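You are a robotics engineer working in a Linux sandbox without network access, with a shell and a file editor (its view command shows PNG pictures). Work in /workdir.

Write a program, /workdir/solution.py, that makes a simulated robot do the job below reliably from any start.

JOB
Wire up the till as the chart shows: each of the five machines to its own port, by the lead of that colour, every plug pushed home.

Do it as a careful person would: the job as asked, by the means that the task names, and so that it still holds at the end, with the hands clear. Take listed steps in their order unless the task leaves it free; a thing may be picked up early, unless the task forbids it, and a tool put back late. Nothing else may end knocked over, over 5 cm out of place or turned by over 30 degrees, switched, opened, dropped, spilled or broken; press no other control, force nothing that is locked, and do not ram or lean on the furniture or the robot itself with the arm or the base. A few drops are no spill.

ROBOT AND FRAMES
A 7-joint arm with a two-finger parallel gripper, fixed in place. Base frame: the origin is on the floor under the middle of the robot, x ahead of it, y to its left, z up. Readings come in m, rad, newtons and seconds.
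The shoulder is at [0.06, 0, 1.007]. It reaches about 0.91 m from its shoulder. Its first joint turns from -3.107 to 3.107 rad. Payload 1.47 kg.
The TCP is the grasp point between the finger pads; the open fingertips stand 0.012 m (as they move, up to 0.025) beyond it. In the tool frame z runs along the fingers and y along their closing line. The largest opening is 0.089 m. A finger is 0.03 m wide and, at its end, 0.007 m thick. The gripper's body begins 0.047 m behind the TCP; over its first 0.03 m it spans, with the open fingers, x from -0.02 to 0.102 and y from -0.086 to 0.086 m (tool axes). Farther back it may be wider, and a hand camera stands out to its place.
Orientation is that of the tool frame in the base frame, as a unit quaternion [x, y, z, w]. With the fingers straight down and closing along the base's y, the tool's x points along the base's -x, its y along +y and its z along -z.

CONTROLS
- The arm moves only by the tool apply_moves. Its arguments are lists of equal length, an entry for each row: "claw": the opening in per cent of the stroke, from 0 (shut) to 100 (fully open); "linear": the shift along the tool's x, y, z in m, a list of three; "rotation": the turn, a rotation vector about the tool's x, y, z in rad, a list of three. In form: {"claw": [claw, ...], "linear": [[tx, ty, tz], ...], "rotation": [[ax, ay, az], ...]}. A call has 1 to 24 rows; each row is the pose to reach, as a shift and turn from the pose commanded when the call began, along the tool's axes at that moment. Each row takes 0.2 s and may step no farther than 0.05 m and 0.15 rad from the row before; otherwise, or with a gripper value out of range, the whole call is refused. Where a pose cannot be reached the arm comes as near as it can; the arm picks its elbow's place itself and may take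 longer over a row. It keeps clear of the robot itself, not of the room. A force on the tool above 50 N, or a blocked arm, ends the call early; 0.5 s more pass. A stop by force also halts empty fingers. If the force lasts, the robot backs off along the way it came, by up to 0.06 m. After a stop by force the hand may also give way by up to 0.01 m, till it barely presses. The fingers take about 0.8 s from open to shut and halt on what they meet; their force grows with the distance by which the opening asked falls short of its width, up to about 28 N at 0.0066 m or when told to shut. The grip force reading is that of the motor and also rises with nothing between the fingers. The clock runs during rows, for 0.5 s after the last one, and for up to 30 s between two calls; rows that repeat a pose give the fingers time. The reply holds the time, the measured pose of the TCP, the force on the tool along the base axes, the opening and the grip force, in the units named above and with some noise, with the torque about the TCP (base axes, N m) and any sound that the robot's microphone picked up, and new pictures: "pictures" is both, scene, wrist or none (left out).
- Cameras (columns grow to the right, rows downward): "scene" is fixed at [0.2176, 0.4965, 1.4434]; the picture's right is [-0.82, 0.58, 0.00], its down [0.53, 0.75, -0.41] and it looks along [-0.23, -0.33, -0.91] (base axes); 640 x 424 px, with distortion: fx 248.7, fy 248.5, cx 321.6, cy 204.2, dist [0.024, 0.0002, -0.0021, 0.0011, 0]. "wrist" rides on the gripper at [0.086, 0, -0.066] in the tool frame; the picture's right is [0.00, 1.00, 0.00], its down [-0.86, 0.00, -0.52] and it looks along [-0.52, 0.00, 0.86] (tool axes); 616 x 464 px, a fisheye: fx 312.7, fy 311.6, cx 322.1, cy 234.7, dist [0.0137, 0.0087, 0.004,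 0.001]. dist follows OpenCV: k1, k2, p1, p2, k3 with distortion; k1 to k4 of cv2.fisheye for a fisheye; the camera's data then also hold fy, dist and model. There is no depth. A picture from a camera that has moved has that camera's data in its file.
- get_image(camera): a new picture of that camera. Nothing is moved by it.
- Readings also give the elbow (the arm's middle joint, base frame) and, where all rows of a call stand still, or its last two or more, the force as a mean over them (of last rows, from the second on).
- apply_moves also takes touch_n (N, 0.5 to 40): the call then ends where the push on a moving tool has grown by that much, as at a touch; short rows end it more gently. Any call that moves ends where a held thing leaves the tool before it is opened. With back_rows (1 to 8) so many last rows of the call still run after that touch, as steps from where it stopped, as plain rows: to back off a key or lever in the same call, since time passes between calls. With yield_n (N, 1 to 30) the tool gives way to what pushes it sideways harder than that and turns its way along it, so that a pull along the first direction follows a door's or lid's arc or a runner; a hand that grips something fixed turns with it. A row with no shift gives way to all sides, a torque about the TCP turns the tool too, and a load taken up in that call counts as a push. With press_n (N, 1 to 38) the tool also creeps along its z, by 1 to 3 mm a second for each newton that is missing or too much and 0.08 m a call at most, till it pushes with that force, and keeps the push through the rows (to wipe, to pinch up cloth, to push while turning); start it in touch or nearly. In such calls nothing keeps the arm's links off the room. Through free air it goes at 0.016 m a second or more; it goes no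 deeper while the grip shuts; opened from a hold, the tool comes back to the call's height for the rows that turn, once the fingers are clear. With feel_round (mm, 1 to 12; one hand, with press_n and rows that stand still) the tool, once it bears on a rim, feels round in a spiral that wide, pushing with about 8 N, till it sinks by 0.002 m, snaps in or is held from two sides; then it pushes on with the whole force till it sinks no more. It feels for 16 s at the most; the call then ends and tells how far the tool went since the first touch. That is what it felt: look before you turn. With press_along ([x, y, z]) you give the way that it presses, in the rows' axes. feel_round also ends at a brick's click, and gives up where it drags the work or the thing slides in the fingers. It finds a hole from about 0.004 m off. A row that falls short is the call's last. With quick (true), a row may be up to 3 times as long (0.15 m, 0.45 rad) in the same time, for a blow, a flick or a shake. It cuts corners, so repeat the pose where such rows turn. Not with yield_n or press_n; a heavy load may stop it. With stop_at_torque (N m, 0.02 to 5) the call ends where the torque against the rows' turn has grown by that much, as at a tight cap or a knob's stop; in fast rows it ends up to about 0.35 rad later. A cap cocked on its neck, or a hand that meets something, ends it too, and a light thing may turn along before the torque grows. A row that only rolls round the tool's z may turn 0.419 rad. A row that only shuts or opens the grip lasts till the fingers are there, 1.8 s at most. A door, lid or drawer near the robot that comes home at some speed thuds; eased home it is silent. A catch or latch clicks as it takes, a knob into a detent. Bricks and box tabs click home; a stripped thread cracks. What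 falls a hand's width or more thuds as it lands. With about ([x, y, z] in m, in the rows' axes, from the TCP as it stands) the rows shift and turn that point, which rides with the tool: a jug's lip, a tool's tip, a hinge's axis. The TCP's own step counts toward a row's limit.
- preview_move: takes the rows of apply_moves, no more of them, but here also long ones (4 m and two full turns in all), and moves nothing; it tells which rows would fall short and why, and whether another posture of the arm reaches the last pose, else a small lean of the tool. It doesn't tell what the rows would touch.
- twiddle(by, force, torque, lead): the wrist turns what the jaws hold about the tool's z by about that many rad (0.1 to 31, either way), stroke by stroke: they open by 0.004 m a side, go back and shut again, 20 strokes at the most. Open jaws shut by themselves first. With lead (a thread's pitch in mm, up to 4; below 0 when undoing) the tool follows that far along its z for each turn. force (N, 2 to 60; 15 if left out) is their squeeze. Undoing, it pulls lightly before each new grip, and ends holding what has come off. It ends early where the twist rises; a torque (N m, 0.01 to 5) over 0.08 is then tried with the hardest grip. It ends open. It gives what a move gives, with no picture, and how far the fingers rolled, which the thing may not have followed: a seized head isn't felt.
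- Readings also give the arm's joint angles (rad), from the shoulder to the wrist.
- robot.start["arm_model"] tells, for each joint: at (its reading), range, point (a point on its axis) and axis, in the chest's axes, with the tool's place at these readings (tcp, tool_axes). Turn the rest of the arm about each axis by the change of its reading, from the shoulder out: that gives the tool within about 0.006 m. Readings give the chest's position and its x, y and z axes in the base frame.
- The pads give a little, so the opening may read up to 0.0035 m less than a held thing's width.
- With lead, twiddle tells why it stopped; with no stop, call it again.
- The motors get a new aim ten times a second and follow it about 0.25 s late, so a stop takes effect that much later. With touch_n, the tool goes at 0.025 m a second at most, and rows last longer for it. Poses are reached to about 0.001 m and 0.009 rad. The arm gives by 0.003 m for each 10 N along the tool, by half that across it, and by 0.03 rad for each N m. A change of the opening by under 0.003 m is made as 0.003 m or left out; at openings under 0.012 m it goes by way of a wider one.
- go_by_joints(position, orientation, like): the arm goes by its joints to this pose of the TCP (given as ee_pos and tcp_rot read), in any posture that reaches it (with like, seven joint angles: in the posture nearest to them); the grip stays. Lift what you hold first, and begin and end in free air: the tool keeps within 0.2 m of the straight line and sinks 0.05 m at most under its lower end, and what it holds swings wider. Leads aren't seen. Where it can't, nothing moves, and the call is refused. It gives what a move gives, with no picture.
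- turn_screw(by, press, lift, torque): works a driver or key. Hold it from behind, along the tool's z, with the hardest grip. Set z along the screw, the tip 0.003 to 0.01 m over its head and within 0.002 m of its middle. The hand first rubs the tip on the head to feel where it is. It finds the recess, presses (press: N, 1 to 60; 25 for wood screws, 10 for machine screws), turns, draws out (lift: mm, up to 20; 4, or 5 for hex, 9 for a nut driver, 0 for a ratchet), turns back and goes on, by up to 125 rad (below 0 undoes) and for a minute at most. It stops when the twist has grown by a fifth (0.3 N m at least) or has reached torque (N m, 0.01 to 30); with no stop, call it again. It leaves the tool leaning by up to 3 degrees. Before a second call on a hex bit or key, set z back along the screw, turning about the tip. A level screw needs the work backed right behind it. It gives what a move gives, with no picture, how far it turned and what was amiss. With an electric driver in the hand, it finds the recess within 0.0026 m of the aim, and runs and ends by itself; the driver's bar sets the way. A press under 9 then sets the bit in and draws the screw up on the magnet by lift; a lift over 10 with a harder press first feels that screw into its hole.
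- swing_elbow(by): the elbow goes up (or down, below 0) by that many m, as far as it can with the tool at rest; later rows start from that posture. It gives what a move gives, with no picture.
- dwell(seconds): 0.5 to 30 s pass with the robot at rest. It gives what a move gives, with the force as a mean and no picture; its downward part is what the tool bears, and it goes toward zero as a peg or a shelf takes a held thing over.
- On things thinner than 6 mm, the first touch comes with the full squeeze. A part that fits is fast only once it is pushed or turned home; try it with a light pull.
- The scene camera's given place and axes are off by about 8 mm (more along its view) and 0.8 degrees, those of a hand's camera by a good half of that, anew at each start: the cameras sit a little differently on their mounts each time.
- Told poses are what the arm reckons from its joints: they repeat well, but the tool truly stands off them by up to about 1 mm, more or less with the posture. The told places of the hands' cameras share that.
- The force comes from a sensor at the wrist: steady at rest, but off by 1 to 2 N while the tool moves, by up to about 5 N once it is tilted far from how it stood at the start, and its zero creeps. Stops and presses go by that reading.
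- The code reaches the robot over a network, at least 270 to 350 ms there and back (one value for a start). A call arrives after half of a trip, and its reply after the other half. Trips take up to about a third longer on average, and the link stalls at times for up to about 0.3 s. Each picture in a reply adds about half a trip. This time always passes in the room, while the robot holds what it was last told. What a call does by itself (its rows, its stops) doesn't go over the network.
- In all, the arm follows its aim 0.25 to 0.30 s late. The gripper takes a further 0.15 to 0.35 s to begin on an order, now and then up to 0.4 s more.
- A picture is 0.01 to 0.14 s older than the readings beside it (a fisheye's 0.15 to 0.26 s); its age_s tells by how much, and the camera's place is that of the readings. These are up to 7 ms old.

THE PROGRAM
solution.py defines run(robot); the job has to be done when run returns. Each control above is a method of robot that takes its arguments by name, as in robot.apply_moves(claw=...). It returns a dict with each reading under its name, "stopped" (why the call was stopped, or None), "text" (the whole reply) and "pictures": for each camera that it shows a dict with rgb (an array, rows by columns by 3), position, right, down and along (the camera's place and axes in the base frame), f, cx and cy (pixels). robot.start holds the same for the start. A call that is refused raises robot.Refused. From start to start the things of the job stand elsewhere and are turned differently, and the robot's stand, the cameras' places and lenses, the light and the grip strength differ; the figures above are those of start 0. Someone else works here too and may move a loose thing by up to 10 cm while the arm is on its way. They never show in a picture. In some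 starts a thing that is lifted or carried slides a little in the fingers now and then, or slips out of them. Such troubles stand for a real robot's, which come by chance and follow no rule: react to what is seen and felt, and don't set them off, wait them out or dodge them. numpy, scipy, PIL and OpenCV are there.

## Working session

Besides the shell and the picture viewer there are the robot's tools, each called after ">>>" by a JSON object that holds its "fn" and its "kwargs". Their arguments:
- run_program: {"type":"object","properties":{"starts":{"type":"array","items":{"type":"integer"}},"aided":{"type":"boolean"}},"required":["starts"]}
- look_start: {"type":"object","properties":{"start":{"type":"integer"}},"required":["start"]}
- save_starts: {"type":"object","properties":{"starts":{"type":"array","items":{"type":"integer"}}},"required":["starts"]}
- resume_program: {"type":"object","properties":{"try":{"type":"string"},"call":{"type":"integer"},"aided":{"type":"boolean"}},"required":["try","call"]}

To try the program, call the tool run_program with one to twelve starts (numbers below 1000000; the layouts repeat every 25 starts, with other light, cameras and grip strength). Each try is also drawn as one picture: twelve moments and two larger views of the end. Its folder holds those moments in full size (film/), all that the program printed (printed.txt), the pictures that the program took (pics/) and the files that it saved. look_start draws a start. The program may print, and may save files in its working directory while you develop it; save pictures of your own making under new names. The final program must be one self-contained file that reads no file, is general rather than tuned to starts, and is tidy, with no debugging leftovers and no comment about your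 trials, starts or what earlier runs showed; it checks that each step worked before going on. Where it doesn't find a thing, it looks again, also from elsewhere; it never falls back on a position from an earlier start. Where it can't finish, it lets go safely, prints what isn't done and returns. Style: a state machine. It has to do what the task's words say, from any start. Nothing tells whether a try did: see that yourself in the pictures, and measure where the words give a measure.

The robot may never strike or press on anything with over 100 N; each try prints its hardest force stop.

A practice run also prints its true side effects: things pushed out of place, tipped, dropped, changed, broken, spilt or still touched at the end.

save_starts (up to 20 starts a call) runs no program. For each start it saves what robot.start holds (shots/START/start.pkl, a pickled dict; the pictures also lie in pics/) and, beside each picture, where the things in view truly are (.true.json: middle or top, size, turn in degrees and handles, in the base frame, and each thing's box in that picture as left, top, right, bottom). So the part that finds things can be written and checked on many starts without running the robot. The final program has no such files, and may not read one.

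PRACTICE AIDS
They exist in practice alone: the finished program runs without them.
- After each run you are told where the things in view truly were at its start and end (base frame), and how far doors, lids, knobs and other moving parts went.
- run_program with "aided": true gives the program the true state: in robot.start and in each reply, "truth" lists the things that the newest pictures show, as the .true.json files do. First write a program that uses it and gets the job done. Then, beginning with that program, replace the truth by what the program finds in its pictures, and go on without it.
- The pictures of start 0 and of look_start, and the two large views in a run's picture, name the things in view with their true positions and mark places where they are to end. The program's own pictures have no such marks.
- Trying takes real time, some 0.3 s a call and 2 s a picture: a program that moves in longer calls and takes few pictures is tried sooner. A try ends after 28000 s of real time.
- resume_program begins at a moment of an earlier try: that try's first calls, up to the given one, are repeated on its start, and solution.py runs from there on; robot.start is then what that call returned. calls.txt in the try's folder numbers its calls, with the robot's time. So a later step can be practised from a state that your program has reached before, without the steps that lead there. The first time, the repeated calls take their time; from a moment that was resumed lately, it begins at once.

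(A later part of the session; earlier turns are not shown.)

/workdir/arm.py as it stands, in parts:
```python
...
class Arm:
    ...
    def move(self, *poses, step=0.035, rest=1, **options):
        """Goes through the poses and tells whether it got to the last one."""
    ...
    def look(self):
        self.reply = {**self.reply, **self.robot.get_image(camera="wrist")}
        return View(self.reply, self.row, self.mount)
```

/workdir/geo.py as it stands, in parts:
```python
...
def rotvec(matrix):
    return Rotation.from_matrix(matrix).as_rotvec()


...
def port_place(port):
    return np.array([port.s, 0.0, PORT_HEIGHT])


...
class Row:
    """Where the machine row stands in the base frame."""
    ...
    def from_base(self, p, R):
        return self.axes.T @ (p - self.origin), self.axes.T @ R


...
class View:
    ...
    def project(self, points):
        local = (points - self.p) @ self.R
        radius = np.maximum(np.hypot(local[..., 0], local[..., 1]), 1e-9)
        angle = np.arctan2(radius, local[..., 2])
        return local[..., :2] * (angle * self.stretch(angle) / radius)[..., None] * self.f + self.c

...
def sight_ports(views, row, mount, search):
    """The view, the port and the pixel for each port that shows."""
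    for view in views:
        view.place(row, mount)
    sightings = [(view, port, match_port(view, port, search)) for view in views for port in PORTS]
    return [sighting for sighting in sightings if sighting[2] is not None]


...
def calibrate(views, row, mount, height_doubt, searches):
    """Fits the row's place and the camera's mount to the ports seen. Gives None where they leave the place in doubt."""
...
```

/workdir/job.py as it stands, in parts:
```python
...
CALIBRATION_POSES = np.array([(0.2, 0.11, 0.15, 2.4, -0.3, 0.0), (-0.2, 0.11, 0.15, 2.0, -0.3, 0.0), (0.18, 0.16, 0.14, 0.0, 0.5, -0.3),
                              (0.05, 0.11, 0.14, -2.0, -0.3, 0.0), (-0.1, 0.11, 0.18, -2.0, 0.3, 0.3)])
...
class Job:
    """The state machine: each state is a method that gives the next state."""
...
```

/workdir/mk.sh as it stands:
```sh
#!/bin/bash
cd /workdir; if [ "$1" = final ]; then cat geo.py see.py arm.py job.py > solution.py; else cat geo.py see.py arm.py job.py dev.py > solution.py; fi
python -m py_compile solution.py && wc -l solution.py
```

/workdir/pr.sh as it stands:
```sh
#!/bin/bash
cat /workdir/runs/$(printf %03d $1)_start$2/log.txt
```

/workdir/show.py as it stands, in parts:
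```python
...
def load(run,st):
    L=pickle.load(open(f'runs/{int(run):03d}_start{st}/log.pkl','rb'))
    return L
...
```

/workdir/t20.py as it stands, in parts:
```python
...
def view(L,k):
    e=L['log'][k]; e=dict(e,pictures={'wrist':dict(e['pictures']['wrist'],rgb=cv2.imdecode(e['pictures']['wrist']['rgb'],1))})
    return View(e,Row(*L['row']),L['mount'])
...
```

View /workdir/v/k.png

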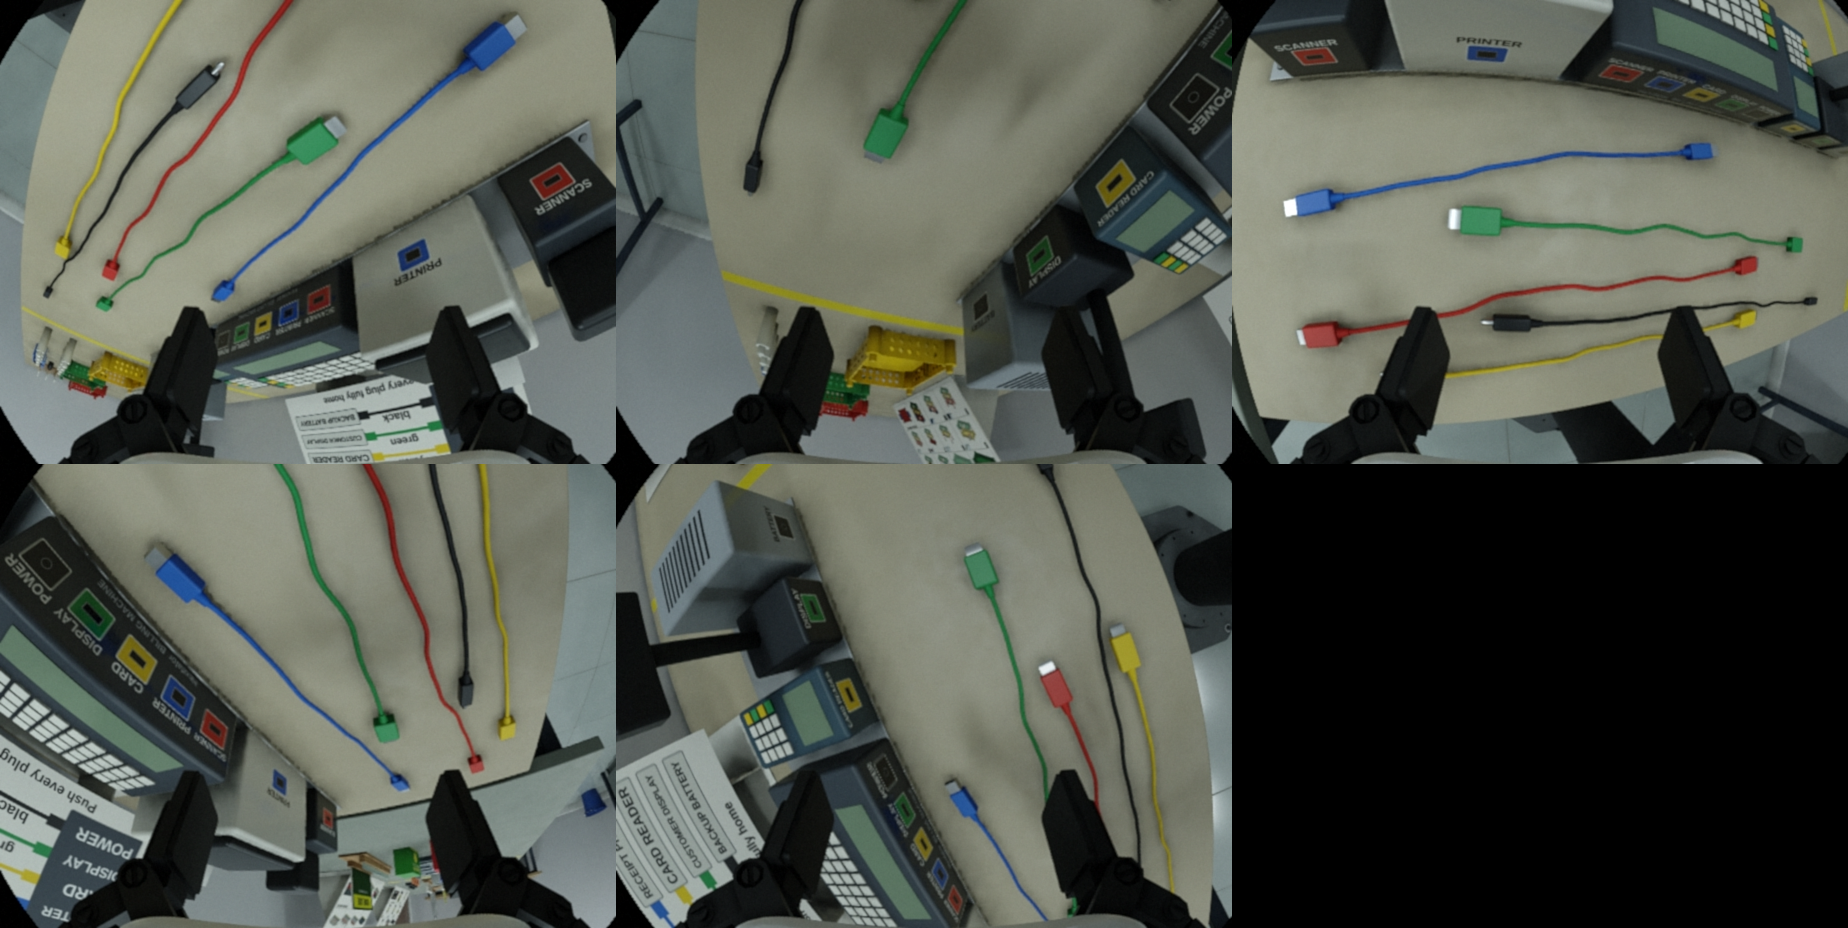

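```bash
cd /workdir && cat > t40.py <<'EOF'
exec(open('/workdir/t20.py').read().split("if __name__")[0])
import glob
for d in sorted(glob.glob('runs/043*')):
    L=pickle.load(open(d+'/log.pkl','rb')); out=[]
    for k in range(1,6):
        v=view(L,k); e=L['log'][k]; p,R=v.told_tool; c,C=v.told
        a=R.T@(c-p); M=R.T@C
        if k==1: a0,M0=a,M
        out.append('%.1fmm %.1fmrad age%.2f'%(1000*np.linalg.norm(a-a0),1000*np.linalg.norm(rotvec(M0.T@M)),e['pictures']['wrist'].get('age_s',-1)))
    print(d[14:],' | '.join(out))
print(L['log'][1]['text'][:600]); print(L['log'][1]['pictures']['wrist'].keys())
EOF
python t40.py; grep -E '^(8|9|10|11|12|13) ' runs/043_start44459/calls.txt runs/043_start39/calls.txt
```

```text
296811 0.0mm 0.0mrad age0.19 | 0.6mm 1.7mrad age0.20 | 0.7mm 2.2mrad age0.21 | 0.4mm 2.6mrad age0.19 | 0.6mm 1.4mrad age0.20
39 0.0mm 0.0mrad age0.24 | 0.8mm 1.7mrad age0.24 | 1.3mm 1.7mrad age0.25 | 0.4mm 3.9mrad age0.25 | 0.6mm 2.5mrad age0.25
44459 0.0mm 0.0mrad age0.24 | 0.4mm 3.2mrad age0.23 | 0.7mm 3.2mrad age0.22 | 0.6mm 2.5mrad age0.25 | 0.5mm 3.8mrad age0.25
457810 0.0mm 0.0mrad age0.22 | 0.4mm 3.4mrad age0.21 | 1.3mm 1.5mrad age0.22 | 0.8mm 4.1mrad age0.20 | 0.5mm 1.5mrad age0.22
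469506 0.0mm 0.0mrad age0.19 | 0.4mm 1.5mrad age0.22 | 0.5mm 2.7mrad age0.19 | 1.0mm 2.5mrad age0.20 | 0.9mm 2.0mrad age0.20
493720 0.0mm 0.0mrad age0.18 | 1.3mm 10.5mrad age0.17 | 1.3mm 4.8mrad age0.19 | 0.8mm 2.4mrad age0.18 | 0.8mm 4.3mrad age0.17
51523 0.0mm 0.0mrad age0.19 | 0.3mm 2.3mrad age0.19 | 0.6mm 2.8mrad age0.20 | 0.6mm 3.6mrad age0.21 | 0.3mm 4.6mrad age0.20
536125 0.0mm 0.0mrad age0.20 | 0.9mm 1.6mrad age0.21 | 1.1mm 3.0mrad age0.20 | 0.6mm 4.8mrad age0.19 | 0.7mm 3.1mrad age0.19
729887 0.0mm 0.0mrad age0.21 | 0.7mm 1.3mrad age0.21 | 0.5mm 3.2mrad age0.20 | 0.4mm 4.0mrad age0.20 | 0.5mm 4.3mrad age0.21
821582 0.0mm 0.0mrad age0.22 | 0.8mm 1.1mrad age0.23 | 1.0mm 1.4mrad age0.22 | 1.1mm 1.6mrad age0.23 | 0.8mm 1.1mrad age0.21
936328 0.0mm 0.0mrad age0.20 | 0.6mm 4.2mrad age0.21 | 1.3mm 4.5mrad age0.18 | 0.7mm 2.5mrad age0.19 | 0.5mm 2.3mrad age0.21
992519 0.0mm 0.0mrad age0.17 | 0.8mm 1.3mrad age0.18 | 0.7mm 3.4mrad age0.18 | 0.8mm 3.8mrad age0.18 | 0.8mm 4.4mrad age0.17
taken
dict_keys(['position', 'right', 'down', 'along', 'f', 'cx', 'cy', 'fy', 'dist', 'model', 'age_s', 'rgb'])
runs/043_start44459/calls.txt:8 15.5 s apply_moves
runs/043_start44459/calls.txt:9 15.8 s get_image
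runs/043_start44459/calls.txt:10 20.8 s apply_moves
runs/043_start44459/calls.txt:11 21.1 s get_image
runs/043_start44459/calls.txt:12 23.4 s apply_moves
runs/043_start44459/calls.txt:13 23.7 s get_image
runs/043_start39/calls.txt:8 15.6 s apply_moves
runs/043_start39/calls.txt:9 15.9 s get_image
runs/043_start39/calls.txt:10 21.1 s apply_moves
runs/043_start39/calls.txt:11 21.5 s get_image
runs/043_start39/calls.txt:12 23.9 s apply_moves
runs/043_start39/calls.txt:13 24.3 s get_image
```

```bash
cd /workdir && cat > exp10.py <<'EOF'

def _fit(self):
    arm=self.arm; self.sets=[]
    for pose in CALIBRATION_POSES:
        arm.move(pose); vs=[]
        for k in range(5):
            vs.append(arm.look())
            if k>=2: arm.reply=self.robot.dwell(seconds=0.5)
        self.sets.append(vs)
    return None
Job.fit_row=_fit
EOF
cat geo.py see.py arm.py job.py dev.py exp10.py > solution.py; python -m py_compile solution.py
```

```text
(no output)
```

>>> {"fn": "run_program", "kwargs": {"starts": [44459,821582], "aided": true}}

```text
start 44459: the program ran to its end; ended at 53 s after 48 calls; force stops 0; side effects: none; picture: runs/044_start44459/film.png
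truly, at the start (base frame, m): red lead middle [0.195, 0.513, 0.743]; red plug middle [0.353, 0.373, 0.746], turned -129.0 degrees; red plug middle [0.029, 0.644, 0.746], turned 52.0 degrees; blue lead middle [0.244, 0.616, 0.743]; blue plug middle [0.383, 0.513, 0.746], turned -126.0 degrees; blue plug middle [0.102, 0.715, 0.746], turned 54.0 degrees; yellow lead middle [0.184, 0.446, 0.743]; yellow plug middle [0.052, 0.569, 0.746], turned 46.0 degrees; yellow plug middle [0.313, 0.32, 0.746], turned -134.0 degrees; green lead middle [0.318, 0.46, 0.743]; green plug middle [0.184, 0.612, 0.746], turned 41.0 degrees; green plug middle [0.449, 0.305, 0.746], turned -139.0 degrees; black lead middle [0.292, 0.366, 0.742]; black plug middle [0.143, 0.539, 0.746], turned 39.0 degrees; black plug middle [0.436, 0.189, 0.746], turned -140.0 degrees; rack leg middle [0.633, 0.018, 0.776], turned -45.0 degrees
truly, at the end (base frame, m): red lead middle [0.195, 0.513, 0.743]; red plug middle [0.353, 0.373, 0.746], turned -129.0 degrees; red plug middle [0.029, 0.644, 0.746], turned 52.0 degrees; blue lead middle [0.244, 0.616, 0.743]; blue plug middle [0.383, 0.513, 0.746], turned -126.0 degrees; blue plug middle [0.102, 0.715, 0.746], turned 54.0 degrees; yellow lead middle [0.184, 0.446, 0.743]; yellow plug middle [0.052, 0.569, 0.746], turned 46.0 degrees; yellow plug middle [0.313, 0.32, 0.746], turned -134.0 degrees; green lead middle [0.318, 0.46, 0.743]; green plug middle [0.184, 0.612, 0.746], turned 41.0 degrees; green plug middle [0.449, 0.305, 0.746], turned -139.0 degrees; black lead middle [0.292, 0.366, 0.742]; black plug middle [0.143, 0.539, 0.746], turned 39.0 degrees; black plug middle [0.436, 0.189, 0.746], turned -140.0 degrees; wiring chart middle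 [0.605, 0.773, 0.909], turned -44.0 degrees
 t=53

start 821582: the program ran to its end; ended at 52 s after 48 calls; force stops 0; side effects: none; picture: runs/044_start821582/film.png
truly, at the start (base frame, m): red lead middle [0.297, 0.458, 0.743]; red plug middle [0.441, 0.301, 0.746], turned -137.0 degrees; red plug middle [0.151, 0.611, 0.746], turned 43.0 degrees; blue lead middle [0.409, 0.502, 0.743]; blue plug middle [0.526, 0.374, 0.746], turned -137.0 degrees; blue plug middle [0.29, 0.627, 0.746], turned 43.0 degrees; yellow lead middle [0.254, 0.396, 0.743]; yellow plug middle [0.121, 0.516, 0.746], turned 47.0 degrees; yellow plug middle [0.385, 0.272, 0.746], turned -133.0 degrees; green lead middle [0.484, 0.333, 0.743]; green plug middle [0.338, 0.474, 0.746], turned 45.0 degrees; green plug middle [0.626, 0.189, 0.746], turned -135.0 degrees; black lead middle [0.311, 0.396, 0.742]; black plug middle [0.153, 0.561, 0.746], turned 43.0 degrees; black plug middle [0.467, 0.228, 0.746], turned -137.0 degrees; rack leg middle [0.668, -0.018, 0.776], turned -45.0 degrees
truly, at the end (base frame, m): red lead middle [0.297, 0.458, 0.743]; red plug middle [0.441, 0.301, 0.746], turned -137.0 degrees; red plug middle [0.151, 0.611, 0.746], turned 43.0 degrees; blue lead middle [0.409, 0.502, 0.743]; blue plug middle [0.526, 0.374, 0.746], turned -137.0 degrees; blue plug middle [0.29, 0.627, 0.746], turned 43.0 degrees; yellow lead middle [0.254, 0.396, 0.743]; yellow plug middle [0.121, 0.516, 0.746], turned 47.0 degrees; yellow plug middle [0.385, 0.272, 0.746], turned -133.0 degrees; green lead middle [0.484, 0.333, 0.743]; green plug middle [0.338, 0.474, 0.746], turned 45.0 degrees; green plug middle [0.626, 0.189, 0.746], turned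 -135.0 degrees; black lead middle [0.311, 0.396, 0.742]; black plug middle [0.153, 0.561, 0.746], turned 43.0 degrees; black plug middle [0.467, 0.228, 0.746], turned -137.0 degrees; wiring chart middle [0.637, 0.718, 0.909], turned -43.0 degrees
 t=52
```

```bash
cd /workdir && cat > t41.py <<'EOF'
exec(open('/workdir/t20.py').read().split("if __name__")[0])
import glob
for d in sorted(glob.glob('runs/044*')):
    s=d.split('start')[1]; L=pickle.load(open(d+'/log.pkl','rb')); O=pickle.load(open('runs/043_start%s/log.pkl'%s,'rb'))
    ref=Row(*pickle.load(open('ref.pkl','rb'))[int(s)%25]); V=[[view(L,1+5*i+k) for k in range(5)] for i in range(5)]
    for vs in V:
        print(' | '.join('%.1fmm %.1fmrad'%(1000*np.linalg.norm(v.told[0]-vs[-1].told[0]),1000*np.linalg.norm(rotvec(v.told[1].T@vs[-1].told[1]))) for v in vs))
    for k in range(5):
        views=[vs[k] for vs in V]; row,m=calibrate(views,Row(*O['row']),O['mount'],0.01,(0.008,0.003))
        seen=sight_ports(views,row,m,0.003); r=np.array([v.project(port_place(p))-px for v,p,px in seen])
        print(k,(ref.from_base(row.origin,np.eye(3))[0]*1000).round(1),(m*1000).round(1),'rms %.2f'%np.sqrt((r**2).mean()))
EOF
python t41.py
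```

```text
0.2mm 0.1mrad | 0.1mm 0.2mrad | 0.0mm 0.1mrad | 0.0mm 0.0mrad | 0.0mm 0.0mrad
0.1mm 0.1mrad | 0.1mm 0.1mrad | 0.1mm 0.1mrad | 0.0mm 0.1mrad | 0.0mm 0.0mrad
0.1mm 0.5mrad | 0.0mm 0.0mrad | 0.0mm 0.1mrad | 0.0mm 0.0mrad | 0.0mm 0.0mrad
0.1mm 0.3mrad | 0.0mm 0.1mrad | 0.0mm 0.1mrad | 0.0mm 0.1mrad | 0.0mm 0.0mrad
0.1mm 0.3mrad | 0.0mm 0.2mrad | 0.0mm 0.1mrad | 0.0mm 0.0mrad | 0.0mm 0.0mrad
0 [-0.3  1.6  4. ] [-0.3 -3.6 -8.9 -7.6  7.5  2.6] rms 0.52
1 [-0.2  1.5  3.8] [ 0.  -3.9 -8.6 -8.2  6.6  2.3] rms 0.33
2 [-0.2  1.4  3.7] [-0.  -3.9 -8.6 -8.2  6.6  2.1] rms 0.33
3 [-0.2  1.4  3.7] [-0.  -3.9 -8.6 -8.1  6.6  2.1] rms 0.34
4 [-0.2  1.4  3.7] [-0.1 -3.9 -8.6 -8.2  6.6  2.2] rms 0.34
0.2mm 0.4mrad | 0.0mm 0.1mrad | 0.0mm 0.1mrad | 0.0mm 0.0mrad | 0.0mm 0.0mrad
0.1mm 0.3mrad | 0.0mm 0.1mrad | 0.0mm 0.1mrad | 0.1mm 0.0mrad | 0.0mm 0.0mrad
0.2mm 0.5mrad | 0.0mm 0.1mrad | 0.1mm 0.1mrad | 0.0mm 0.0mrad | 0.0mm 0.0mrad
0.1mm 0.3mrad | 0.1mm 0.3mrad | 0.0mm 0.1mrad | 0.0mm 0.1mrad | 0.0mm 0.0mrad
0.3mm 0.5mrad | 0.1mm 0.1mrad | 0.0mm 0.1mrad | 0.1mm 0.0mrad | 0.0mm 0.0mrad
0 [ 0.4 -0.1  2.2] [-3.1  1.6  9.5  2.6  3.1 -5.3] rms 0.25
1 [ 0.4 -0.1  1.7] [-3.4  1.4  9.9  3.5  3.8 -5.2] rms 0.25
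2 [ 0.4 -0.1  1.5] [-3.4  1.4 10.   3.6  3.8 -5.5] rms 0.26
3 [ 0.4 -0.2  1.7] [-3.4  1.4  9.9  3.4  3.8 -5.4] rms 0.24
4 [ 0.4 -0.1  1.6] [-3.4  1.4  9.9  3.5  3.7 -5.3] rms 0.24
```

```bash
cd /workdir && ./mk.sh && for f in geo see arm job; do cp $f.py old/${f}_045.py; done
```

```text
1225 solution.py
```

>>> {"fn": "run_program", "kwargs": {"starts": [44459,821582,992519,457810]}}

```text
start 44459: the program ran to its end; ended at 753 s after 310 calls; force stops 0; side effects: none; picture: runs/045_start44459/film.png
truly, at the start (base frame, m): red lead middle [0.195, 0.513, 0.743]; red plug middle [0.353, 0.373, 0.746], turned -129.0 degrees; red plug middle [0.029, 0.644, 0.746], turned 52.0 degrees; blue lead middle [0.244, 0.616, 0.743]; blue plug middle [0.383, 0.513, 0.746], turned -126.0 degrees; blue plug middle [0.102, 0.715, 0.746], turned 54.0 degrees; yellow lead middle [0.184, 0.446, 0.743]; yellow plug middle [0.052, 0.569, 0.746], turned 46.0 degrees; yellow plug middle [0.313, 0.32, 0.746], turned -134.0 degrees; green lead middle [0.318, 0.46, 0.743]; green plug middle [0.184, 0.612, 0.746], turned 41.0 degrees; green plug middle [0.449, 0.305, 0.746], turned -139.0 degrees; black lead middle [0.292, 0.366, 0.742]; black plug middle [0.143, 0.539, 0.746], turned 39.0 degrees; black plug middle [0.436, 0.189, 0.746], turned -140.0 degrees; rack leg middle [0.633, 0.018, 0.776], turned -45.0 degrees
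truly, at the end (base frame, m): red lead middle [0.178, 0.624, 0.758]; red plug middle [0.328, 0.612, 0.778], turned -45.0 degrees; red plug middle [0.166, 0.774, 0.778], turned -45.0 degrees; blue lead middle [0.245, 0.574, 0.761]; blue plug middle [0.36, 0.583, 0.778], turned -45.0 degrees; blue plug middle [0.256, 0.687, 0.778], turned -45.0 degrees; yellow lead middle [0.384, 0.43, 0.762]; yellow plug middle [0.389, 0.551, 0.778], turned -45.0 degrees; yellow plug middle [0.505, 0.434, 0.778], turned -45.0 degrees; green lead middle [0.426, 0.379, 0.758]; green plug middle [0.419, 0.521, 0.778], turned -45.0 degrees; green plug middle [0.568, 0.372, 0.778], turned -45.0 degrees; black lead middle [0.47, 0.326, 0.758]; black plug middle [0.45, 0.491, 0.778], turned -45.0 degrees; black plug middle [0.635, 0.305, 0.778], turned -44.0 degrees; rack leg middle [0.679, 0.064, 0.776], turned -45.0 degrees
All five machines are wired to the till.
| prin/blu pick | till/blu pick | disp/gre pick | till/gre pick | scan/red pick | till/red pick | card/yel pick | till/yel pick | batt/bla pick | till/bla pick look_closer check look_closer finish t=752

start 821582: the program ran to its end; ended at 819 s after 338 calls; force stops 0; side effects: none; picture: runs/045_start821582/film.png
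truly, at the start (base frame, m): red lead middle [0.297, 0.458, 0.743]; red plug middle [0.441, 0.301, 0.746], turned -137.0 degrees; red plug middle [0.151, 0.611, 0.746], turned 43.0 degrees; blue lead middle [0.409, 0.502, 0.743]; blue plug middle [0.526, 0.374, 0.746], turned -137.0 degrees; blue plug middle [0.29, 0.627, 0.746], turned 43.0 degrees; yellow lead middle [0.254, 0.396, 0.743]; yellow plug middle [0.121, 0.516, 0.746], turned 47.0 degrees; yellow plug middle [0.385, 0.272, 0.746], turned -133.0 degrees; green lead middle [0.484, 0.333, 0.743]; green plug middle [0.338, 0.474, 0.746], turned 45.0 degrees; green plug middle [0.626, 0.189, 0.746], turned -135.0 degrees; black lead middle [0.311, 0.396, 0.742]; black plug middle [0.153, 0.561, 0.746], turned 43.0 degrees; black plug middle [0.467, 0.228, 0.746], turned -137.0 degrees; rack leg middle [0.668, -0.018, 0.776], turned -45.0 degrees
truly, at the end (base frame, m): red lead middle [0.213, 0.589, 0.758]; red plug middle [0.363, 0.577, 0.778], turned -45.0 degrees; red plug middle [0.201, 0.739, 0.778], turned -45.0 degrees; blue lead middle [0.28, 0.539, 0.762]; blue plug middle [0.395, 0.548, 0.778], turned -45.0 degrees; blue plug middle [0.291, 0.652, 0.778], turned -45.0 degrees; yellow lead middle [0.419, 0.395, 0.765]; yellow plug middle [0.424, 0.516, 0.778], turned -45.0 degrees; yellow plug middle [0.541, 0.399, 0.778], turned -45.0 degrees; green lead middle [0.464, 0.342, 0.759]; green plug middle [0.454, 0.485, 0.778], turned -45.0 degrees; green plug middle [0.603, 0.337, 0.778], turned -45.0 degrees; black lead middle [0.505, 0.29, 0.758]; black plug middle [0.485, 0.455, 0.778], turned -45.0 degrees; black plug middle [0.67, 0.27, 0.778], turned -45.0 degrees; rack leg middle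 [0.714, 0.028, 0.776], turned -45.0 degrees
All five machines are wired to the till.
| prin/blu rake pick | till/blu pick nudge pick | disp/gre pick | till/gre pick | scan/red pick | till/red pick | batt/bla pick | till/bla pick | card/yel pick | till/yel pick look_closer check look_closer finish t=818

start 992519: the program ran to its end; ended at 891 s after 361 calls; force stops 1, the hardest at 50 N; side effects: none; picture: runs/045_start992519/film.png
truly, at the start (base frame, m): red lead middle [0.271, 0.371, 0.743]; red plug middle [0.458, 0.276, 0.746], turned -129.0 degrees; red plug middle [0.082, 0.461, 0.746], turned 53.0 degrees; blue lead middle [0.237, 0.499, 0.743]; blue plug middle [0.364, 0.383, 0.746], turned -132.0 degrees; blue plug middle [0.107, 0.613, 0.746], turned 48.0 degrees; yellow lead middle [0.257, 0.225, 0.743]; yellow plug middle [0.143, 0.364, 0.746], turned 39.0 degrees; yellow plug middle [0.368, 0.083, 0.746], turned -141.0 degrees; green lead middle [0.275, 0.338, 0.744]; green plug middle [0.145, 0.493, 0.746], turned 44.0 degrees; green plug middle [0.394, 0.175, 0.746], turned -141.0 degrees; black lead middle [0.347, 0.257, 0.746]; black plug middle [0.237, 0.453, 0.747], turned 15.0 degrees; black plug middle [0.496, 0.084, 0.746], turned -138.0 degrees
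truly, at the end (base frame, m): red lead middle [0.148, 0.516, 0.757]; red plug middle [0.292, 0.506, 0.778], turned -45.0 degrees; red plug middle [0.13, 0.668, 0.778], turned -45.0 degrees; blue lead middle [0.24, 0.494, 0.78]; blue plug middle [0.324, 0.477, 0.778], turned -45.0 degrees; blue plug middle [0.22, 0.581, 0.778], turned -45.0 degrees; yellow lead middle [0.348, 0.324, 0.764]; yellow plug middle [0.353, 0.445, 0.778], turned -45.0 degrees; yellow plug middle [0.47, 0.328, 0.778], turned -45.0 degrees; green lead middle [0.39, 0.273, 0.761]; green plug middle [0.384, 0.415, 0.778], turned -45.0 degrees; green plug middle [0.532, 0.266, 0.778], turned -45.0 degrees; black lead middle [0.435, 0.22, 0.758]; black plug middle [0.414, 0.385, 0.778], turned -45.0 degrees; black plug middle [0.599, 0.199, 0.778], turned -45.0 degrees; rack leg middle [0.643, -0.042, 0.776], turned -45.0 degrees
All five machines are wired to the till.
| prin/blu pick | till/blu pick | scan/red pick REFUSED recover lay_down pick | till/red pick tug pick lay_down pick | disp/gre pick | till/gre pick | batt/bla pick | till/bla pick | card/yel pick | till/yel pick look_closer check look_closer finish t=890

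start 457810: the program ran to its end; ended at 828 s after 331 calls; force stops 0; side effects: none; picture: runs/045_start457810/film.png
truly, at the start (base frame, m): red lead middle [0.158, 0.389, 0.743]; red plug middle [0.326, 0.259, 0.746], turned -127.0 degrees; red plug middle [-0.014, 0.513, 0.746], turned 54.0 degrees; blue lead middle [0.295, 0.423, 0.743]; blue plug middle [0.412, 0.294, 0.747], turned -136.0 degrees; blue plug middle [0.182, 0.553, 0.746], turned 40.0 degrees; yellow lead middle [0.17, 0.316, 0.743]; yellow plug middle [0.044, 0.443, 0.746], turned 45.0 degrees; yellow plug middle [0.288, 0.18, 0.746], turned -139.0 degrees; green lead middle [0.379, 0.315, 0.743]; green plug middle [0.279, 0.491, 0.746], turned 29.0 degrees; green plug middle [0.476, 0.137, 0.746], turned -151.0 degrees; black lead middle [0.292, 0.226, 0.742]; black plug middle [0.136, 0.393, 0.746], turned 43.0 degrees; black plug middle [0.445, 0.056, 0.746], turned -137.0 degrees; rack leg middle [0.608, -0.007, 0.776], turned -45.0 degrees
truly, at the end (base frame, m): red lead middle [0.107, 0.554, 0.758]; red plug middle [0.257, 0.541, 0.778], turned -45.0 degrees; blue lead middle [0.174, 0.503, 0.762]; blue plug middle [0.289, 0.512, 0.778], turned -45.0 degrees; blue plug middle [0.185, 0.616, 0.778], turned -45.0 degrees; yellow lead middle [0.313, 0.36, 0.762]; yellow plug middle [0.318, 0.481, 0.778], turned -45.0 degrees; yellow plug middle [0.434, 0.364, 0.778], turned -45.0 degrees; green lead middle [0.357, 0.307, 0.758]; green plug middle [0.348, 0.45, 0.778], turned -45.0 degrees; green plug middle [0.496, 0.302, 0.777], turned -45.0 degrees; black lead middle [0.399, 0.255, 0.758]; black plug middle [0.379, 0.42, 0.778], turned -45.0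 degrees; black plug middle [0.564, 0.235, 0.778], turned -45.0 degrees; rack leg middle [0.608, -0.007, 0.776], turned -45.0 degrees; rack leg middle [0.562, -0.053, 0.776], turned -45.0 degrees
All five machines are wired to the till.
| prin/blu tug pick | till/blu pick | disp/gre pick | till/gre pick | scan/red pick | till/red pick | card/yel pick | till/yel pick | batt/bla pick | till/bla pick look_closer check look_closer finish t=826
```

```bash
cd /workdir && ./pr.sh 45 992519 | grep -n -i -e REFUSED -e '50 N' -e 'force on' -e blocked | cut -c1-250; n=$(./pr.sh 45 992519 | grep -n REFUSED | head -1 | cut -d: -f1); ./pr.sh 45 992519 | sed -n "$((n-22)),$((n+75))p" | grep -v -e 'pic[0-9]' | cut -c1-260
```

```text
97:REFUSED apply_moves row 1 steps farther than a row can; nothing moved
180:#135 set_fingers/pick t344 [34.3, 129.8, 35.7] [-1.22, 0.21, -0.0] F [-0.8, 1.2, 7.0] w18.0 q3 0.64 q4 2.35 q7 2.14  STOP stopped in row 1: the force on the tool passed its limit at 50 N (the readings are from af 
181:       stops so far: 1, the hardest at 50 N
184:       stops so far: 1, the hardest at 50 N
187:       stops so far: 1, the hardest at 50 N
189:       stops so far: 1, the hardest at 50 N
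191:       stops so far: 1, the hardest at 50 N
194:       stops so far: 1, the hardest at 50 N
199:       stops so far: 1, the hardest at 50 N
202:       stops so far: 1, the hardest at 50 N
206:       stops so far: 1, the hardest at 50 N
208:       stops so far: 1, the hardest at 50 N
210:       stops so far: 1, the hardest at 50 N
213:       stops so far: 1, the hardest at 50 N
215:       stops so far: 1, the hardest at 50 N
218:       stops so far: 1, the hardest at 50 N
220:       stops so far: 1, the hardest at 50 N
222:       stops so far: 1, the hardest at 50 N
226:       stops so far: 1, the hardest at 50 N
229:       stops so far: 1, the hardest at 50 N
231:       stops so far: 1, the hardest at 50 N
233:       stops so far: 1, the hardest at 50 N
236:       stops so far: 1, the hardest at 50 N
241:       stops so far: 1, the hardest at 50 N
244:       stops so far: 1, the hardest at 50 N
248:       stops so far: 1, the hardest at 50 N
250:       stops so far: 1, the hardest at 50 N
252:       stops so far: 1, the hardest at 50 N
255:       stops so far: 1, the hardest at 50 N
257:       stops so far: 1, the hardest at 50 N
259:       stops so far: 1, the hardest at 50 N
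262:       stops so far: 1, the hardest at 50 N
264:       stops so far: 1, the hardest at 50 N
266:       stops so far: 1, the hardest at 50 N
270:       stops so far: 1, the hardest at 50 N
273:       stops so far: 1, the hardest at 50 N
275:       stops so far: 1, the hardest at 50 N
277:       stops so far: 1, the hardest at 50 N
280:       stops so far: 1, the hardest at 50 N
285:       stops so far: 1, the hardest at 50 N
288:       stops so far: 1, the hardest at 50 N
292:       stops so far: 1, the hardest at 50 N
294:       stops so far: 1, the hardest at 50 N
296:       stops so far: 1, the hardest at 50 N
299:       stops so far: 1, the hardest at 50 N
301:       stops so far: 1, the hardest at 50 N
304:       stops so far: 1, the hardest at 50 N
306:       stops so far: 1, the hardest at 50 N
308:       stops so far: 1, the hardest at 50 N
312:       stops so far: 1, the hardest at 50 N
315:       stops so far: 1, the hardest at 50 N
317:       stops so far: 1, the hardest at 50 N
319:       stops so far: 1, the hardest at 50 N
322:       stops so far: 1, the hardest at 50 N
327:       stops so far: 1, the hardest at 50 N
330:       stops so far: 1, the hardest at 50 N
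334:       stops so far: 1, the hardest at 50 N
336:       stops so far: 1, the hardest at 50 N
338:       stops so far: 1, the hardest at 50 N
341:       stops so far: 1, the hardest at 50 N
343:       stops so far: 1, the hardest at 50 N
346:       stops so far: 1, the hardest at 50 N
348:       stops so far: 1, the hardest at 50 N
350:       stops so far: 1, the hardest at 50 N
354:       stops so far: 1, the hardest at 50 N
357:       stops so far: 1, the hardest at 50 N
359:       stops so far: 1, the hardest at 50 N
361:       stops so far: 1, the hardest at 50 N
364:       stops so far: 1, the hardest at 50 N
369:       stops so far: 1, the hardest at 50 N
372:       stops so far: 1, the hardest at 50 N
376:       stops so far: 1, the hardest at 50 N
378:       stops so far: 1, the hardest at 50 N
380:       stops so far: 1, the hardest at 50 N
383:       stops so far: 1, the hardest at 50 N
385:       stops so far: 1, the hardest at 50 N
388:       stops so far: 1, the hardest at 50 N
390:       stops so far: 1, the hardest at 50 N
392:       stops so far: 1, the hardest at 50 N
396:       stops so far: 1, the hardest at 50 N
399:       stops so far: 1, the hardest at 50 N
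401:       stops so far: 1, the hardest at 50 N
403:       stops so far: 1, the hardest at 50 N
406:       stops so far: 1, the hardest at 50 N
411:       stops so far: 1, the hardest at 50 N
414:       stops so far: 1, the hardest at 50 N
418:       stops so far: 1, the hardest at 50 N
420:       stops so far: 1, the hardest at 50 N
422:       stops so far: 1, the hardest at 50 N
425:       stops so far: 1, the hardest at 50 N
427:       stops so far: 1, the hardest at 50 N
430:       stops so far: 1, the hardest at 50 N
432:       stops so far: 1, the hardest at 50 N
434:       stops so far: 1, the hardest at 50 N
438:       stops so far: 1, the hardest at 50 N
441:       stops so far: 1, the hardest at 50 N
443:       stops so far: 1, the hardest at 50 N
445:       stops so far: 1, the hardest at 50 N
448:       stops so far: 1, the hardest at 50 N
453:       stops so far: 1, the hardest at 50 N
456:       stops so far: 1, the hardest at 50 N
460:       stops so far: 1, the hardest at 50 N
462:       stops so far: 1, the hardest at 50 N
464:       stops so far: 1, the hardest at 50 N
467:       stops so far: 1, the hardest at 50 N
469:       stops so far: 1, the hardest at 50 N
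472:       stops so far: 1, the hardest at 50 N
474:       stops so far: 1, the hardest at 50 N
476:       stops so far: 1, the hardest at 50 N
480:       stops so far: 1, the hardest at 50 N
483:       stops so far: 1, the hardest at 50 N
485:       stops so far: 1, the hardest at 50 N
487:       stops so far: 1, the hardest at 50 N
490:       stops so far: 1, the hardest at 50 N
495:       stops so far: 1, the hardest at 50 N
498:       stops so far: 1, the hardest at 50 N
501:       stops so far: 1, the hardest at 50 N
504:       stops so far: 1, the hardest at 50 N
507:       stops so far: 1, the hardest at 50 N
513:       stops so far: 1, the hardest at 50 N
515:       stops so far: 1, the hardest at 50 N
517:       stops so far: 1, the hardest at 50 N
519:       stops so far: 1, the hardest at 50 N
522:       stops so far: 1, the hardest at 50 N
524:       stops so far: 1, the hardest at 50 N
526:       stops so far: 1, the hardest at 50 N
528:       stops so far: 1, the hardest at 50 N
530:       stops so far: 1, the hardest at 50 N
532:       stops so far: 1, the hardest at 50 N
535:       stops so far: 1, the hardest at 50 N
537:       stops so far: 1, the hardest at 50 N
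539:       stops so far: 1, the hardest at 50 N
541:       stops so far: 1, the hardest at 50 N
543:       stops so far: 1, the hardest at 50 N
545:       stops so far: 1, the hardest at 50 N
548:       stops so far: 1, the hardest at 50 N
550:       stops so far: 1, the hardest at 50 N
552:       stops so far: 1, the hardest at 50 N
554:       stops so far: 1, the hardest at 50 N
556:       stops so far: 1, the hardest at 50 N
558:       stops so far: 1, the hardest at 50 N
561:       stops so far: 1, the hardest at 50 N
563:       stops so far: 1, the hardest at 50 N
565:       stops so far: 1, the hardest at 50 N
567:       stops so far: 1, the hardest at 50 N
569:       stops so far: 1, the hardest at 50 N
571:       stops so far: 1, the hardest at 50 N
574:       stops so far: 1, the hardest at 50 N
576:       stops so far: 1, the hardest at 50 N
578:       stops so far: 1, the hardest at 50 N
580:       stops so far: 1, the hardest at 50 N
582:       stops so far: 1, the hardest at 50 N
584:       stops so far: 1, the hardest at 50 N
587:       stops so far: 1, the hardest at 50 N
589:       stops so far: 1, the hardest at 50 N
591:       stops so far: 1, the hardest at 50 N
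593:       stops so far: 1, the hardest at 50 N
595:       stops so far: 1, the hardest at 50 N
597:       stops so far: 1, the hardest at 50 N
600:       stops so far: 1, the hardest at 50 N
602:       stops so far: 1, the hardest at 50 N
604:       stops so far: 1, the hardest at 50 N
606:       stops so far: 1, the hardest at 50 N
608:       stops so far: 1, the hardest at 50 N
610:       stops so far: 1, the hardest at 50 N
613:       stops so far: 1, the hardest at 50 N
615:       stops so far: 1, the hardest at 50 N
617:       stops so far: 1, the hardest at 50 N
619:       stops so far: 1, the hardest at 50 N
621:       stops so far: 1, the hardest at 50 N
623:       stops so far: 1, the hardest at 50 N
626:       stops so far: 1, the hardest at 50 N
628:       stops so far: 1, the hardest at 50 N
630:       stops so far: 1, the hardest at 50 N
632:       stops so far: 1, the hardest at 50 N
634:       stops so far: 1, the hardest at 50 N
636:       stops so far: 1, the hardest at 50 N
639:       stops so far: 1, the hardest at 50 N
641:       stops so far: 1, the hardest at 50 N
643:       stops so far: 1, the hardest at 50 N
646:       stops so far: 1, the hardest at 50 N
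651:       stops so far: 1, the hardest at 50 N
654:       stops so far: 1, the hardest at 50 N
657:       stops so far: 1, the hardest at 50 N
660:       stops so far: 1, the hardest at 50 N
663:       stops so far: 1, the hardest at 50 N
===== push_home ('till', 'blue') blu(63,32,-39|0.88 h8 t83)
#58 push/push/push_home t156 [43.5, 28.2, 62.6] [-0.0, 0.39, -0.01] F [-2.3, 16.7, 5.3] w16.0 q3 0.39 q4 2.26 q7 1.07 press_n=18  rel [0.5, 0.1, 0.4]
       heard: snap
===== let_go ('till', 'blue') blu(63,32,-39|0.88 h8 t83)
#59 set_fingers/let_go t158 [43.4, 28.3, 62.6] [-0.0, 0.39, -0.01] F [0.1, 0.5, -0.3] w24.0 q3 0.39 q4 2.26 q7 1.07   
#60 let_go t160 [42.4, 60.3, 123.3] [-0.0, 0.41, -0.0] F [0.0, 0.0, -0.1] w24.0 q3 0.56 q4 2.41 q7 0.81   
#61 look_over_table/survey t162 [189.7, 143.2, 230.2] [-0.0, 0.18, -0.0] F [-0.0, 0.3, -0.1] w88.8 q3 0.78 q4 2.10 q7 0.75   
#63 jump/look_over_table/survey t165 [-190.2, 143.5, 229.6] [-0.0, 0.18, -0.0] F [0.4, 0.1, 0.1] w88.8 q3 0.02 q4 2.44 q7 -0.26   
   SEEN red(-192,61,-84|0.92) red(203,197,98|0.92) yel(90,222,84|0.93) yel(-266,261,-96|0.93) gre(181,129,90|0.86) gre(-219,177,-96|0.83) bla(-364,169,-93|0.87) bla(82,107,66|0.80) GAPS prin/blu:-0.1 till/blu:-0.5 row [0.3638 0.4548 0.7395] 
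===== inspect ('scanner', 'red') red(203,197,98|0.92)
#65 inspect t172 [187.9, 194.5, 130.6] [1.71, 0.55, -0.0] F [-0.1, 0.4, -0.1] w88.8 q3 -0.06 q4 2.43 q7 -1.85   
#67 inspect t174 [173.9, 303.8, 130.9] [1.71, 0.55, 0.0] F [-0.2, -0.4, -0.2] w88.8 q3 0.00 q4 2.77 q7 -1.75   
===== pick ('scanner', 'red') red(203,196,96|0.82)
#69 pick t178 [187.1, 194.6, 55.1] [1.69, 0.55, 0.0] F [0.1, 0.3, 0.0] w27.6 q3 -0.04 q4 2.42 q7 -2.11   
#70 pick t180 [187.9, 193.2, 30.8] [1.69, 0.55, -0.0] F [-0.0, 0.4, -0.2] w27.6 q3 -0.01 q4 2.40 q7 -2.20 touch_n=3  
#71 set_fingers/pick t182 [187.8, 193.2, 31.1] [1.69, 0.55, -0.0] F [0.2, 0.3, 0.4] w18.0 q3 -0.01 q4 2.40 q7 -2.20   
===== carry ('scanner', 'red') red(203,196,96|0.82)
#72 carry t199 [350.7, 146.6, 89.3] [0.6, 0.56, -0.0] F [0.4, 0.2, -0.3] w18.0 q3 -0.42 q4 2.17 q7 0.49 touch_n=6  
REFUSED apply_moves row 1 steps farther than a row can; nothing moved
===== recover ('scanner', 'red') red(203,196,96|0.82)
===== lay_down ('scanner', 'red') red(203,196,96|0.82)
#73 lay_down t204 [336.5, 142.0, 89.5] [1.92, 0.55, 0.0] F [0.1, 0.3, -0.1] w18.0 q3 1.07 q4 1.91 q7 -1.05 touch_n=6  
#74 lay_down t206 [336.6, 141.9, 60.5] [1.92, 0.55, 0.0] F [-0.1, 0.1, -0.4] w18.0 q3 1.01 q4 1.91 q7 -1.06   
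#75 lay_down t208 [336.7, 141.2, 30.7] [1.92, 0.55, 0.0] F [0.1, 0.1, -0.4] w18.0 q3 0.96 q4 1.90 q7 -1.07 touch_n=3  
#76 set_fingers/lay_down t210 [336.7, 141.2, 30.8] [1.92, 0.55, 0.0] F [-0.0, 0.1, -0.3] w28.0 q3 0.96 q4 1.90 q7 -1.07   
#77 lay_down t212 [335.6, 161.9, 120.6] [1.92, 0.55, 0.0] F [-0.1, 0.2, -0.4] w28.0 q3 1.15 q4 1.98 q7 -1.02   
#78 look_over_table/survey t217 [190.5, 143.1, 230.4] [-0.0, 0.18, -0.0] F [0.1, -0.1, 0.2] w88.4 q3 1.00 q4 2.09 q7 0.74   
#80 jump/look_over_table/survey t219 [-189.6, 143.0, 229.8] [-0.0, 0.18, 0.0] F [0.1, 0.4, 0.1] w88.4 q3 0.01 q4 2.44 q7 -0.26   
   SEEN red(373,138,58|0.92) red(-11,118,-73|0.92) yel(91,222,84|0.94) yel(-266,261,-96|0.93) gre(183,129,86|0.85) gre(-220,178,-96|0.82) bla(-364,169,-93|0.87) bla(83,109,65|0.80) GAPS prin/blu:-0.5 till/blu:-0.8 row [0.3638 0.4548 0.7395] 
===== inspect ('scanner', 'red') red(373,138,58|0.92)
#82 inspect t226 [359.5, 148.6, 130.3] [1.02, 0.55, 0.0] F [-0.1, 0.2, -0.1] w88.4 q3 0.43 q4 2.15 q7 -0.01   
#84 inspect t229 [420.0, 237.4, 130.6] [1.02, 0.55, -0.0] F [-0.1, 0.2, -0.4] w88.4 q3 0.19 q4 2.15 q7 0.36   
===== pick ('scanner', 'red') red(373,138,56|0.81)
#86 pick t232 [359.3, 147.1, 54.3] [0.99, 0.55, -0.0] F [-0.1, 0.1, -0.7] w28.0 q3 0.17 q4 2.14 q7 0.14   
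#87 pick t235 [359.7, 146.4, 30.8] [0.99, 0.55, 0.01] F [0.0, -0.1, -0.5] w28.0 q3 0.14 q4 2.12 q7 0.14 touch_n=3  
#88 set_fingers/pick t237 [359.5, 146.4, 31.1] [0.99, 0.55, 0.01] F [-0.1, 0.0, -0.1] w18.0 q3 0.14 q4 2.12 q7 0.14   
===== carry ('scanner', 'red') red(373,138,56|0.81)
#89 carry t246 [353.2, 150.5, 89.4] [0.66, 0.55, -0.0] F [0.5, 0.1, -0.3] w18.0 q3 -0.33 q4 2.17 q7 0.52 touch_n=6  
#90 carry t252 [314.8, 47.7, 88.8] [0.01, 0.55, 0.01] F [0.3, 0.0, -0.2] w18.0 q3 -0.50 q4 1.86 q7 1.14 touch_n=6  
#91 raise_elbow/carry t253 [314.9, 47.6, 89.7] [-0.0, 0.55, 0.01] F [-0.1, -0.1, -0.2] w18.0 q3 -0.31 q4 1.84 q7 1.31   
       out of reach, approached as far as the arm can: row 1
#92 carry t256 [315.0, 47.6, 63.9] [0.01, 0.55, -0.01] F [0.1, 0.1, -0.1] w18.0 q3 -0.33 q4 1.83 q7 1.34 touch_n=5  
===== find_socket ('scanner', 'red') red(373,138,56|0.81)
#93 find_socket t257 [315.2, 45.5, 63.7] [-0.0, 0.54, -0.0] F [0.2, 0.4, -0.2] w18.0 q3 -0.32 q4 1.82 q7 1.33 touch_n=12  rel [0.2, 14.6, 0.6]
#94 find_socket t259 [314.8, 39.5, 64.0] [-0.0, 0.55, 0.01] F [0.3, 0.1, -0.2] w18.0 q3 -0.32 q4 1.81 q7 1.32 touch_n=3 STOP stopped in row 5: touch rel [-0.2, 8.6, 0.9]
#95 push/push/find_socket t261 [314.8, 37.0, 64.0] [-0.0, 0.54, 0.0] F [-2.8, 8.9, 2.8] w18.0 q3 -0.30 q4 1.79 q7 1.30 press_n=10  rel [-0.2, 6.1, 0.9]
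===== push_home ('scanner', 'red') red(373,138,56|0.81)
#96 push/push/push_home t264 [315.4, 30.2, 63.5] [-0.0, 0.54, -0.01] F [-4.9, 15.2, 2.9] w18.0 q3 -0.30 q4 1.77 q7 1.29 press_n=18  rel [0.4, -0.7, 0.4]
       heard: snap
===== let_go ('scanner', 'red') red(373,138,56|0.81)
#97 set_fingers/let_go t266 [315.4, 30.3, 63.5] [-0.0, 0.54, -0.01] F [0.1, 0.2, -0.1] w26.0 q3 -0.30 q4 1.77 q7 1.29   
#98 let_go t268 [314.3, 61.2, 124.7] [-0.0, 0.56, 0.01] F [0.0, 0.0, -0.2] w26.0 q3 -0.31 q4 1.88 q7 1.31   
#99 look_over_table/survey t270 [190.8, 143.6, 230.0] [0.0, 0.18, -0.0] F [0.1, 0.1, -0.5] w88.8 q3 -0.18 q4 2.10 q7 0.78   
#101 jump/look_over_table/survey t273 [-190.2, 142.9, 229.8] [-0.0, 0.18, 0.01] F [0.0, -0.1, 0.3] w88.8 q3 0.00 q4 2.44 q7 -0.27   
   SEEN red(-6,120,-71|0.93) yel(91,222,84|0.94) yel(-267,261,-95|0.93) gre(183,129,86|0.85) gre(-220,178,-96|0.83) bla(-365,169,-93|0.88) bla(83,109,63|0.80) GAPS scan/red:0.0 prin/blu:-0.2 till/blu:-0.3 row [0.3638 0.4548 0.7395] 
===== inspect ('till', 'red') red(-6,120,-71|0.93)
#103 inspect t278 [2.6, 122.5, 127.1] [-1.25, 0.21, 0.0] F [0.3, -0.3, 0.3] w88.8 q3 0.66 q4 2.34 q7 1.81   
#105 inspect t281 [-27.9, 229.2, 129.0] [-1.25, 0.2, -0.0] F [-0.2, -0.1, 0.3] w88.8 q3 0.58 q4 2.72 q7 1.56   
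===== pick ('till', 'red') red(-5,120,-71|0.88)
#107 pick t285 [3.8, 122.6, 56.5] [-1.25, 0.2, -0.0] F [-0.1, -0.1, 0.4] w28.0 q3 0.63 q4 2.37 q7 2.01   
#108 pick t287 [5.0, 122.3, 34.3] [-1.25, 0.2, -0.0] F [-0.0, 0.1, 1.7] w28.0 q3 0.59 q4 2.37 q7 2.08 touch_n=3 STOP stopped in row 8: touch 
#109 pick t289 [3.9, 123.1, 131.4] [-1.25, 0.2, 0.0] F [0.1, 0.1, 0.0] w28.0 q3 0.69 q4 2.34 q7 1.78   
#110 look_over_table/survey t292 [190.0, 143.2, 229.1] [-0.0, 0.18, -0.0] F [0.1, 0.1, 0.0] w88.8 q3 0.82 q4 2.10 q7 0.76   
#112 jump/look_over_table/survey t295 [-189.9, 142.9, 229.7] [-0.0, 0.18, 0.0] F [0.0, 0.0, 0.0] w88.8 q3 0.01 q4 2.44 q7 -0.26   
   SEEN red(-6,120,-73|0.93) yel(90,222,84|0.93) yel(-266,261,-96|0.93) gre(182,129,86|0.85) gre(-220,178,-96|0.82) bla(-364,169,-93|0.88) bla(83,109,65|0.80) GAPS scan/red:-0.2 prin/blu:-0.6 till/blu:-0.7 row [0.3638 0.4548 0.7395] 
===== inspect ('till', 'red') red(-6,120,-73|0.93)
#114 inspect t300 [3.1, 122.4, 129.1] [-1.28, 0.2, -0.0] F [-0.1, -0.0, 0.5] w88.8 q3 0.66 q4 2.33 q7 1.83   
#116 inspect t303 [-28.5, 228.5, 127.4] [-1.28, 0.2, 0.0] F [0.6, -0.3, 0.1] w88.8 q3 0.58 q4 2.72 q7 1.59   
===== tug ('till', 'red') red(-6,120,-71|0.89)
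#118 tug t307 [171.3, 164.6, 51.1] [-1.55, -0.0, 0.0] F [0.1, -0.3, 0.1] w12.8 q3 0.71 q4 2.25 q7 2.47   
#119 tug t310 [170.4, 164.4, 25.9] [-1.55, -0.0, 0.0] F [0.3, 0.0, -0.2] w12.8 q3 0.65 q4 2.25 q7 2.52 touch_n=3  
#120 set_fingers/tug t312 [170.4, 164.6, 25.8] [-1.55, -0.0, 0.0] F [0.2, -0.0, -0.2] w3.2 q3 0.65 q4 2.25 q7 2.52   
#121 tug t316 [202.7, 137.7, 50.2] [-1.55, 0.0, -0.0] F [-0.1, -0.0, 0.4] w3.2 q3 0.64 q4 2.08 q7 2.51 touch_n=4  
#122 tug t318 [203.6, 138.0, 36.9] [-1.55, 0.0, -0.0] F [0.1, 0.1, 1.7] w3.2 q3 0.62 q4 2.08 q7 2.53 touch_n=3 STOP stopped in row 6: touch 
#123 set_fingers/tug t320 [202.4, 138.5, 37.0] [-1.55, 0.01, -0.0] F [0.3, 0.7, 2.5] w13.2 q3 0.62 q4 2.08 q7 2.53   
#124 tug t322 [202.4, 137.7, 136.2] [-1.55, 0.0, -0.0] F [-0.1, 0.1, 0.0] w13.2 q3 0.73 q4 2.03 q7 2.39   
#125 look_over_table/survey t326 [190.1, 142.5, 229.9] [-0.0, 0.18, -0.0] F [0.1, 0.1, -0.1] w88.8 q3 0.89 q4 2.09 q7 0.75   
#127 jump/look_over_table/survey t329 [-190.2, 143.3, 230.1] [-0.0, 0.18, 0.0] F [0.3, -0.1, 0.2] w88.8 q3 0.01 q4 2.44 q7 -0.26   
   SEEN red(24,127,-71|0.88) yel(-266,261,-96|0.93) yel(91,221,83|0.92) gre(183,129,81|0.84) gre(-219,178,-96|0.83) bla(-362,169,-91|0.88) bla(92,128,73|0.58) GAPS scan/red:-0.1 prin/blu:-0.6 till/blu:-0.5 row [0.3638 0.4548 0.7395] 
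===== inspect ('till', 'red') red(24,127,-71|0.88)
```

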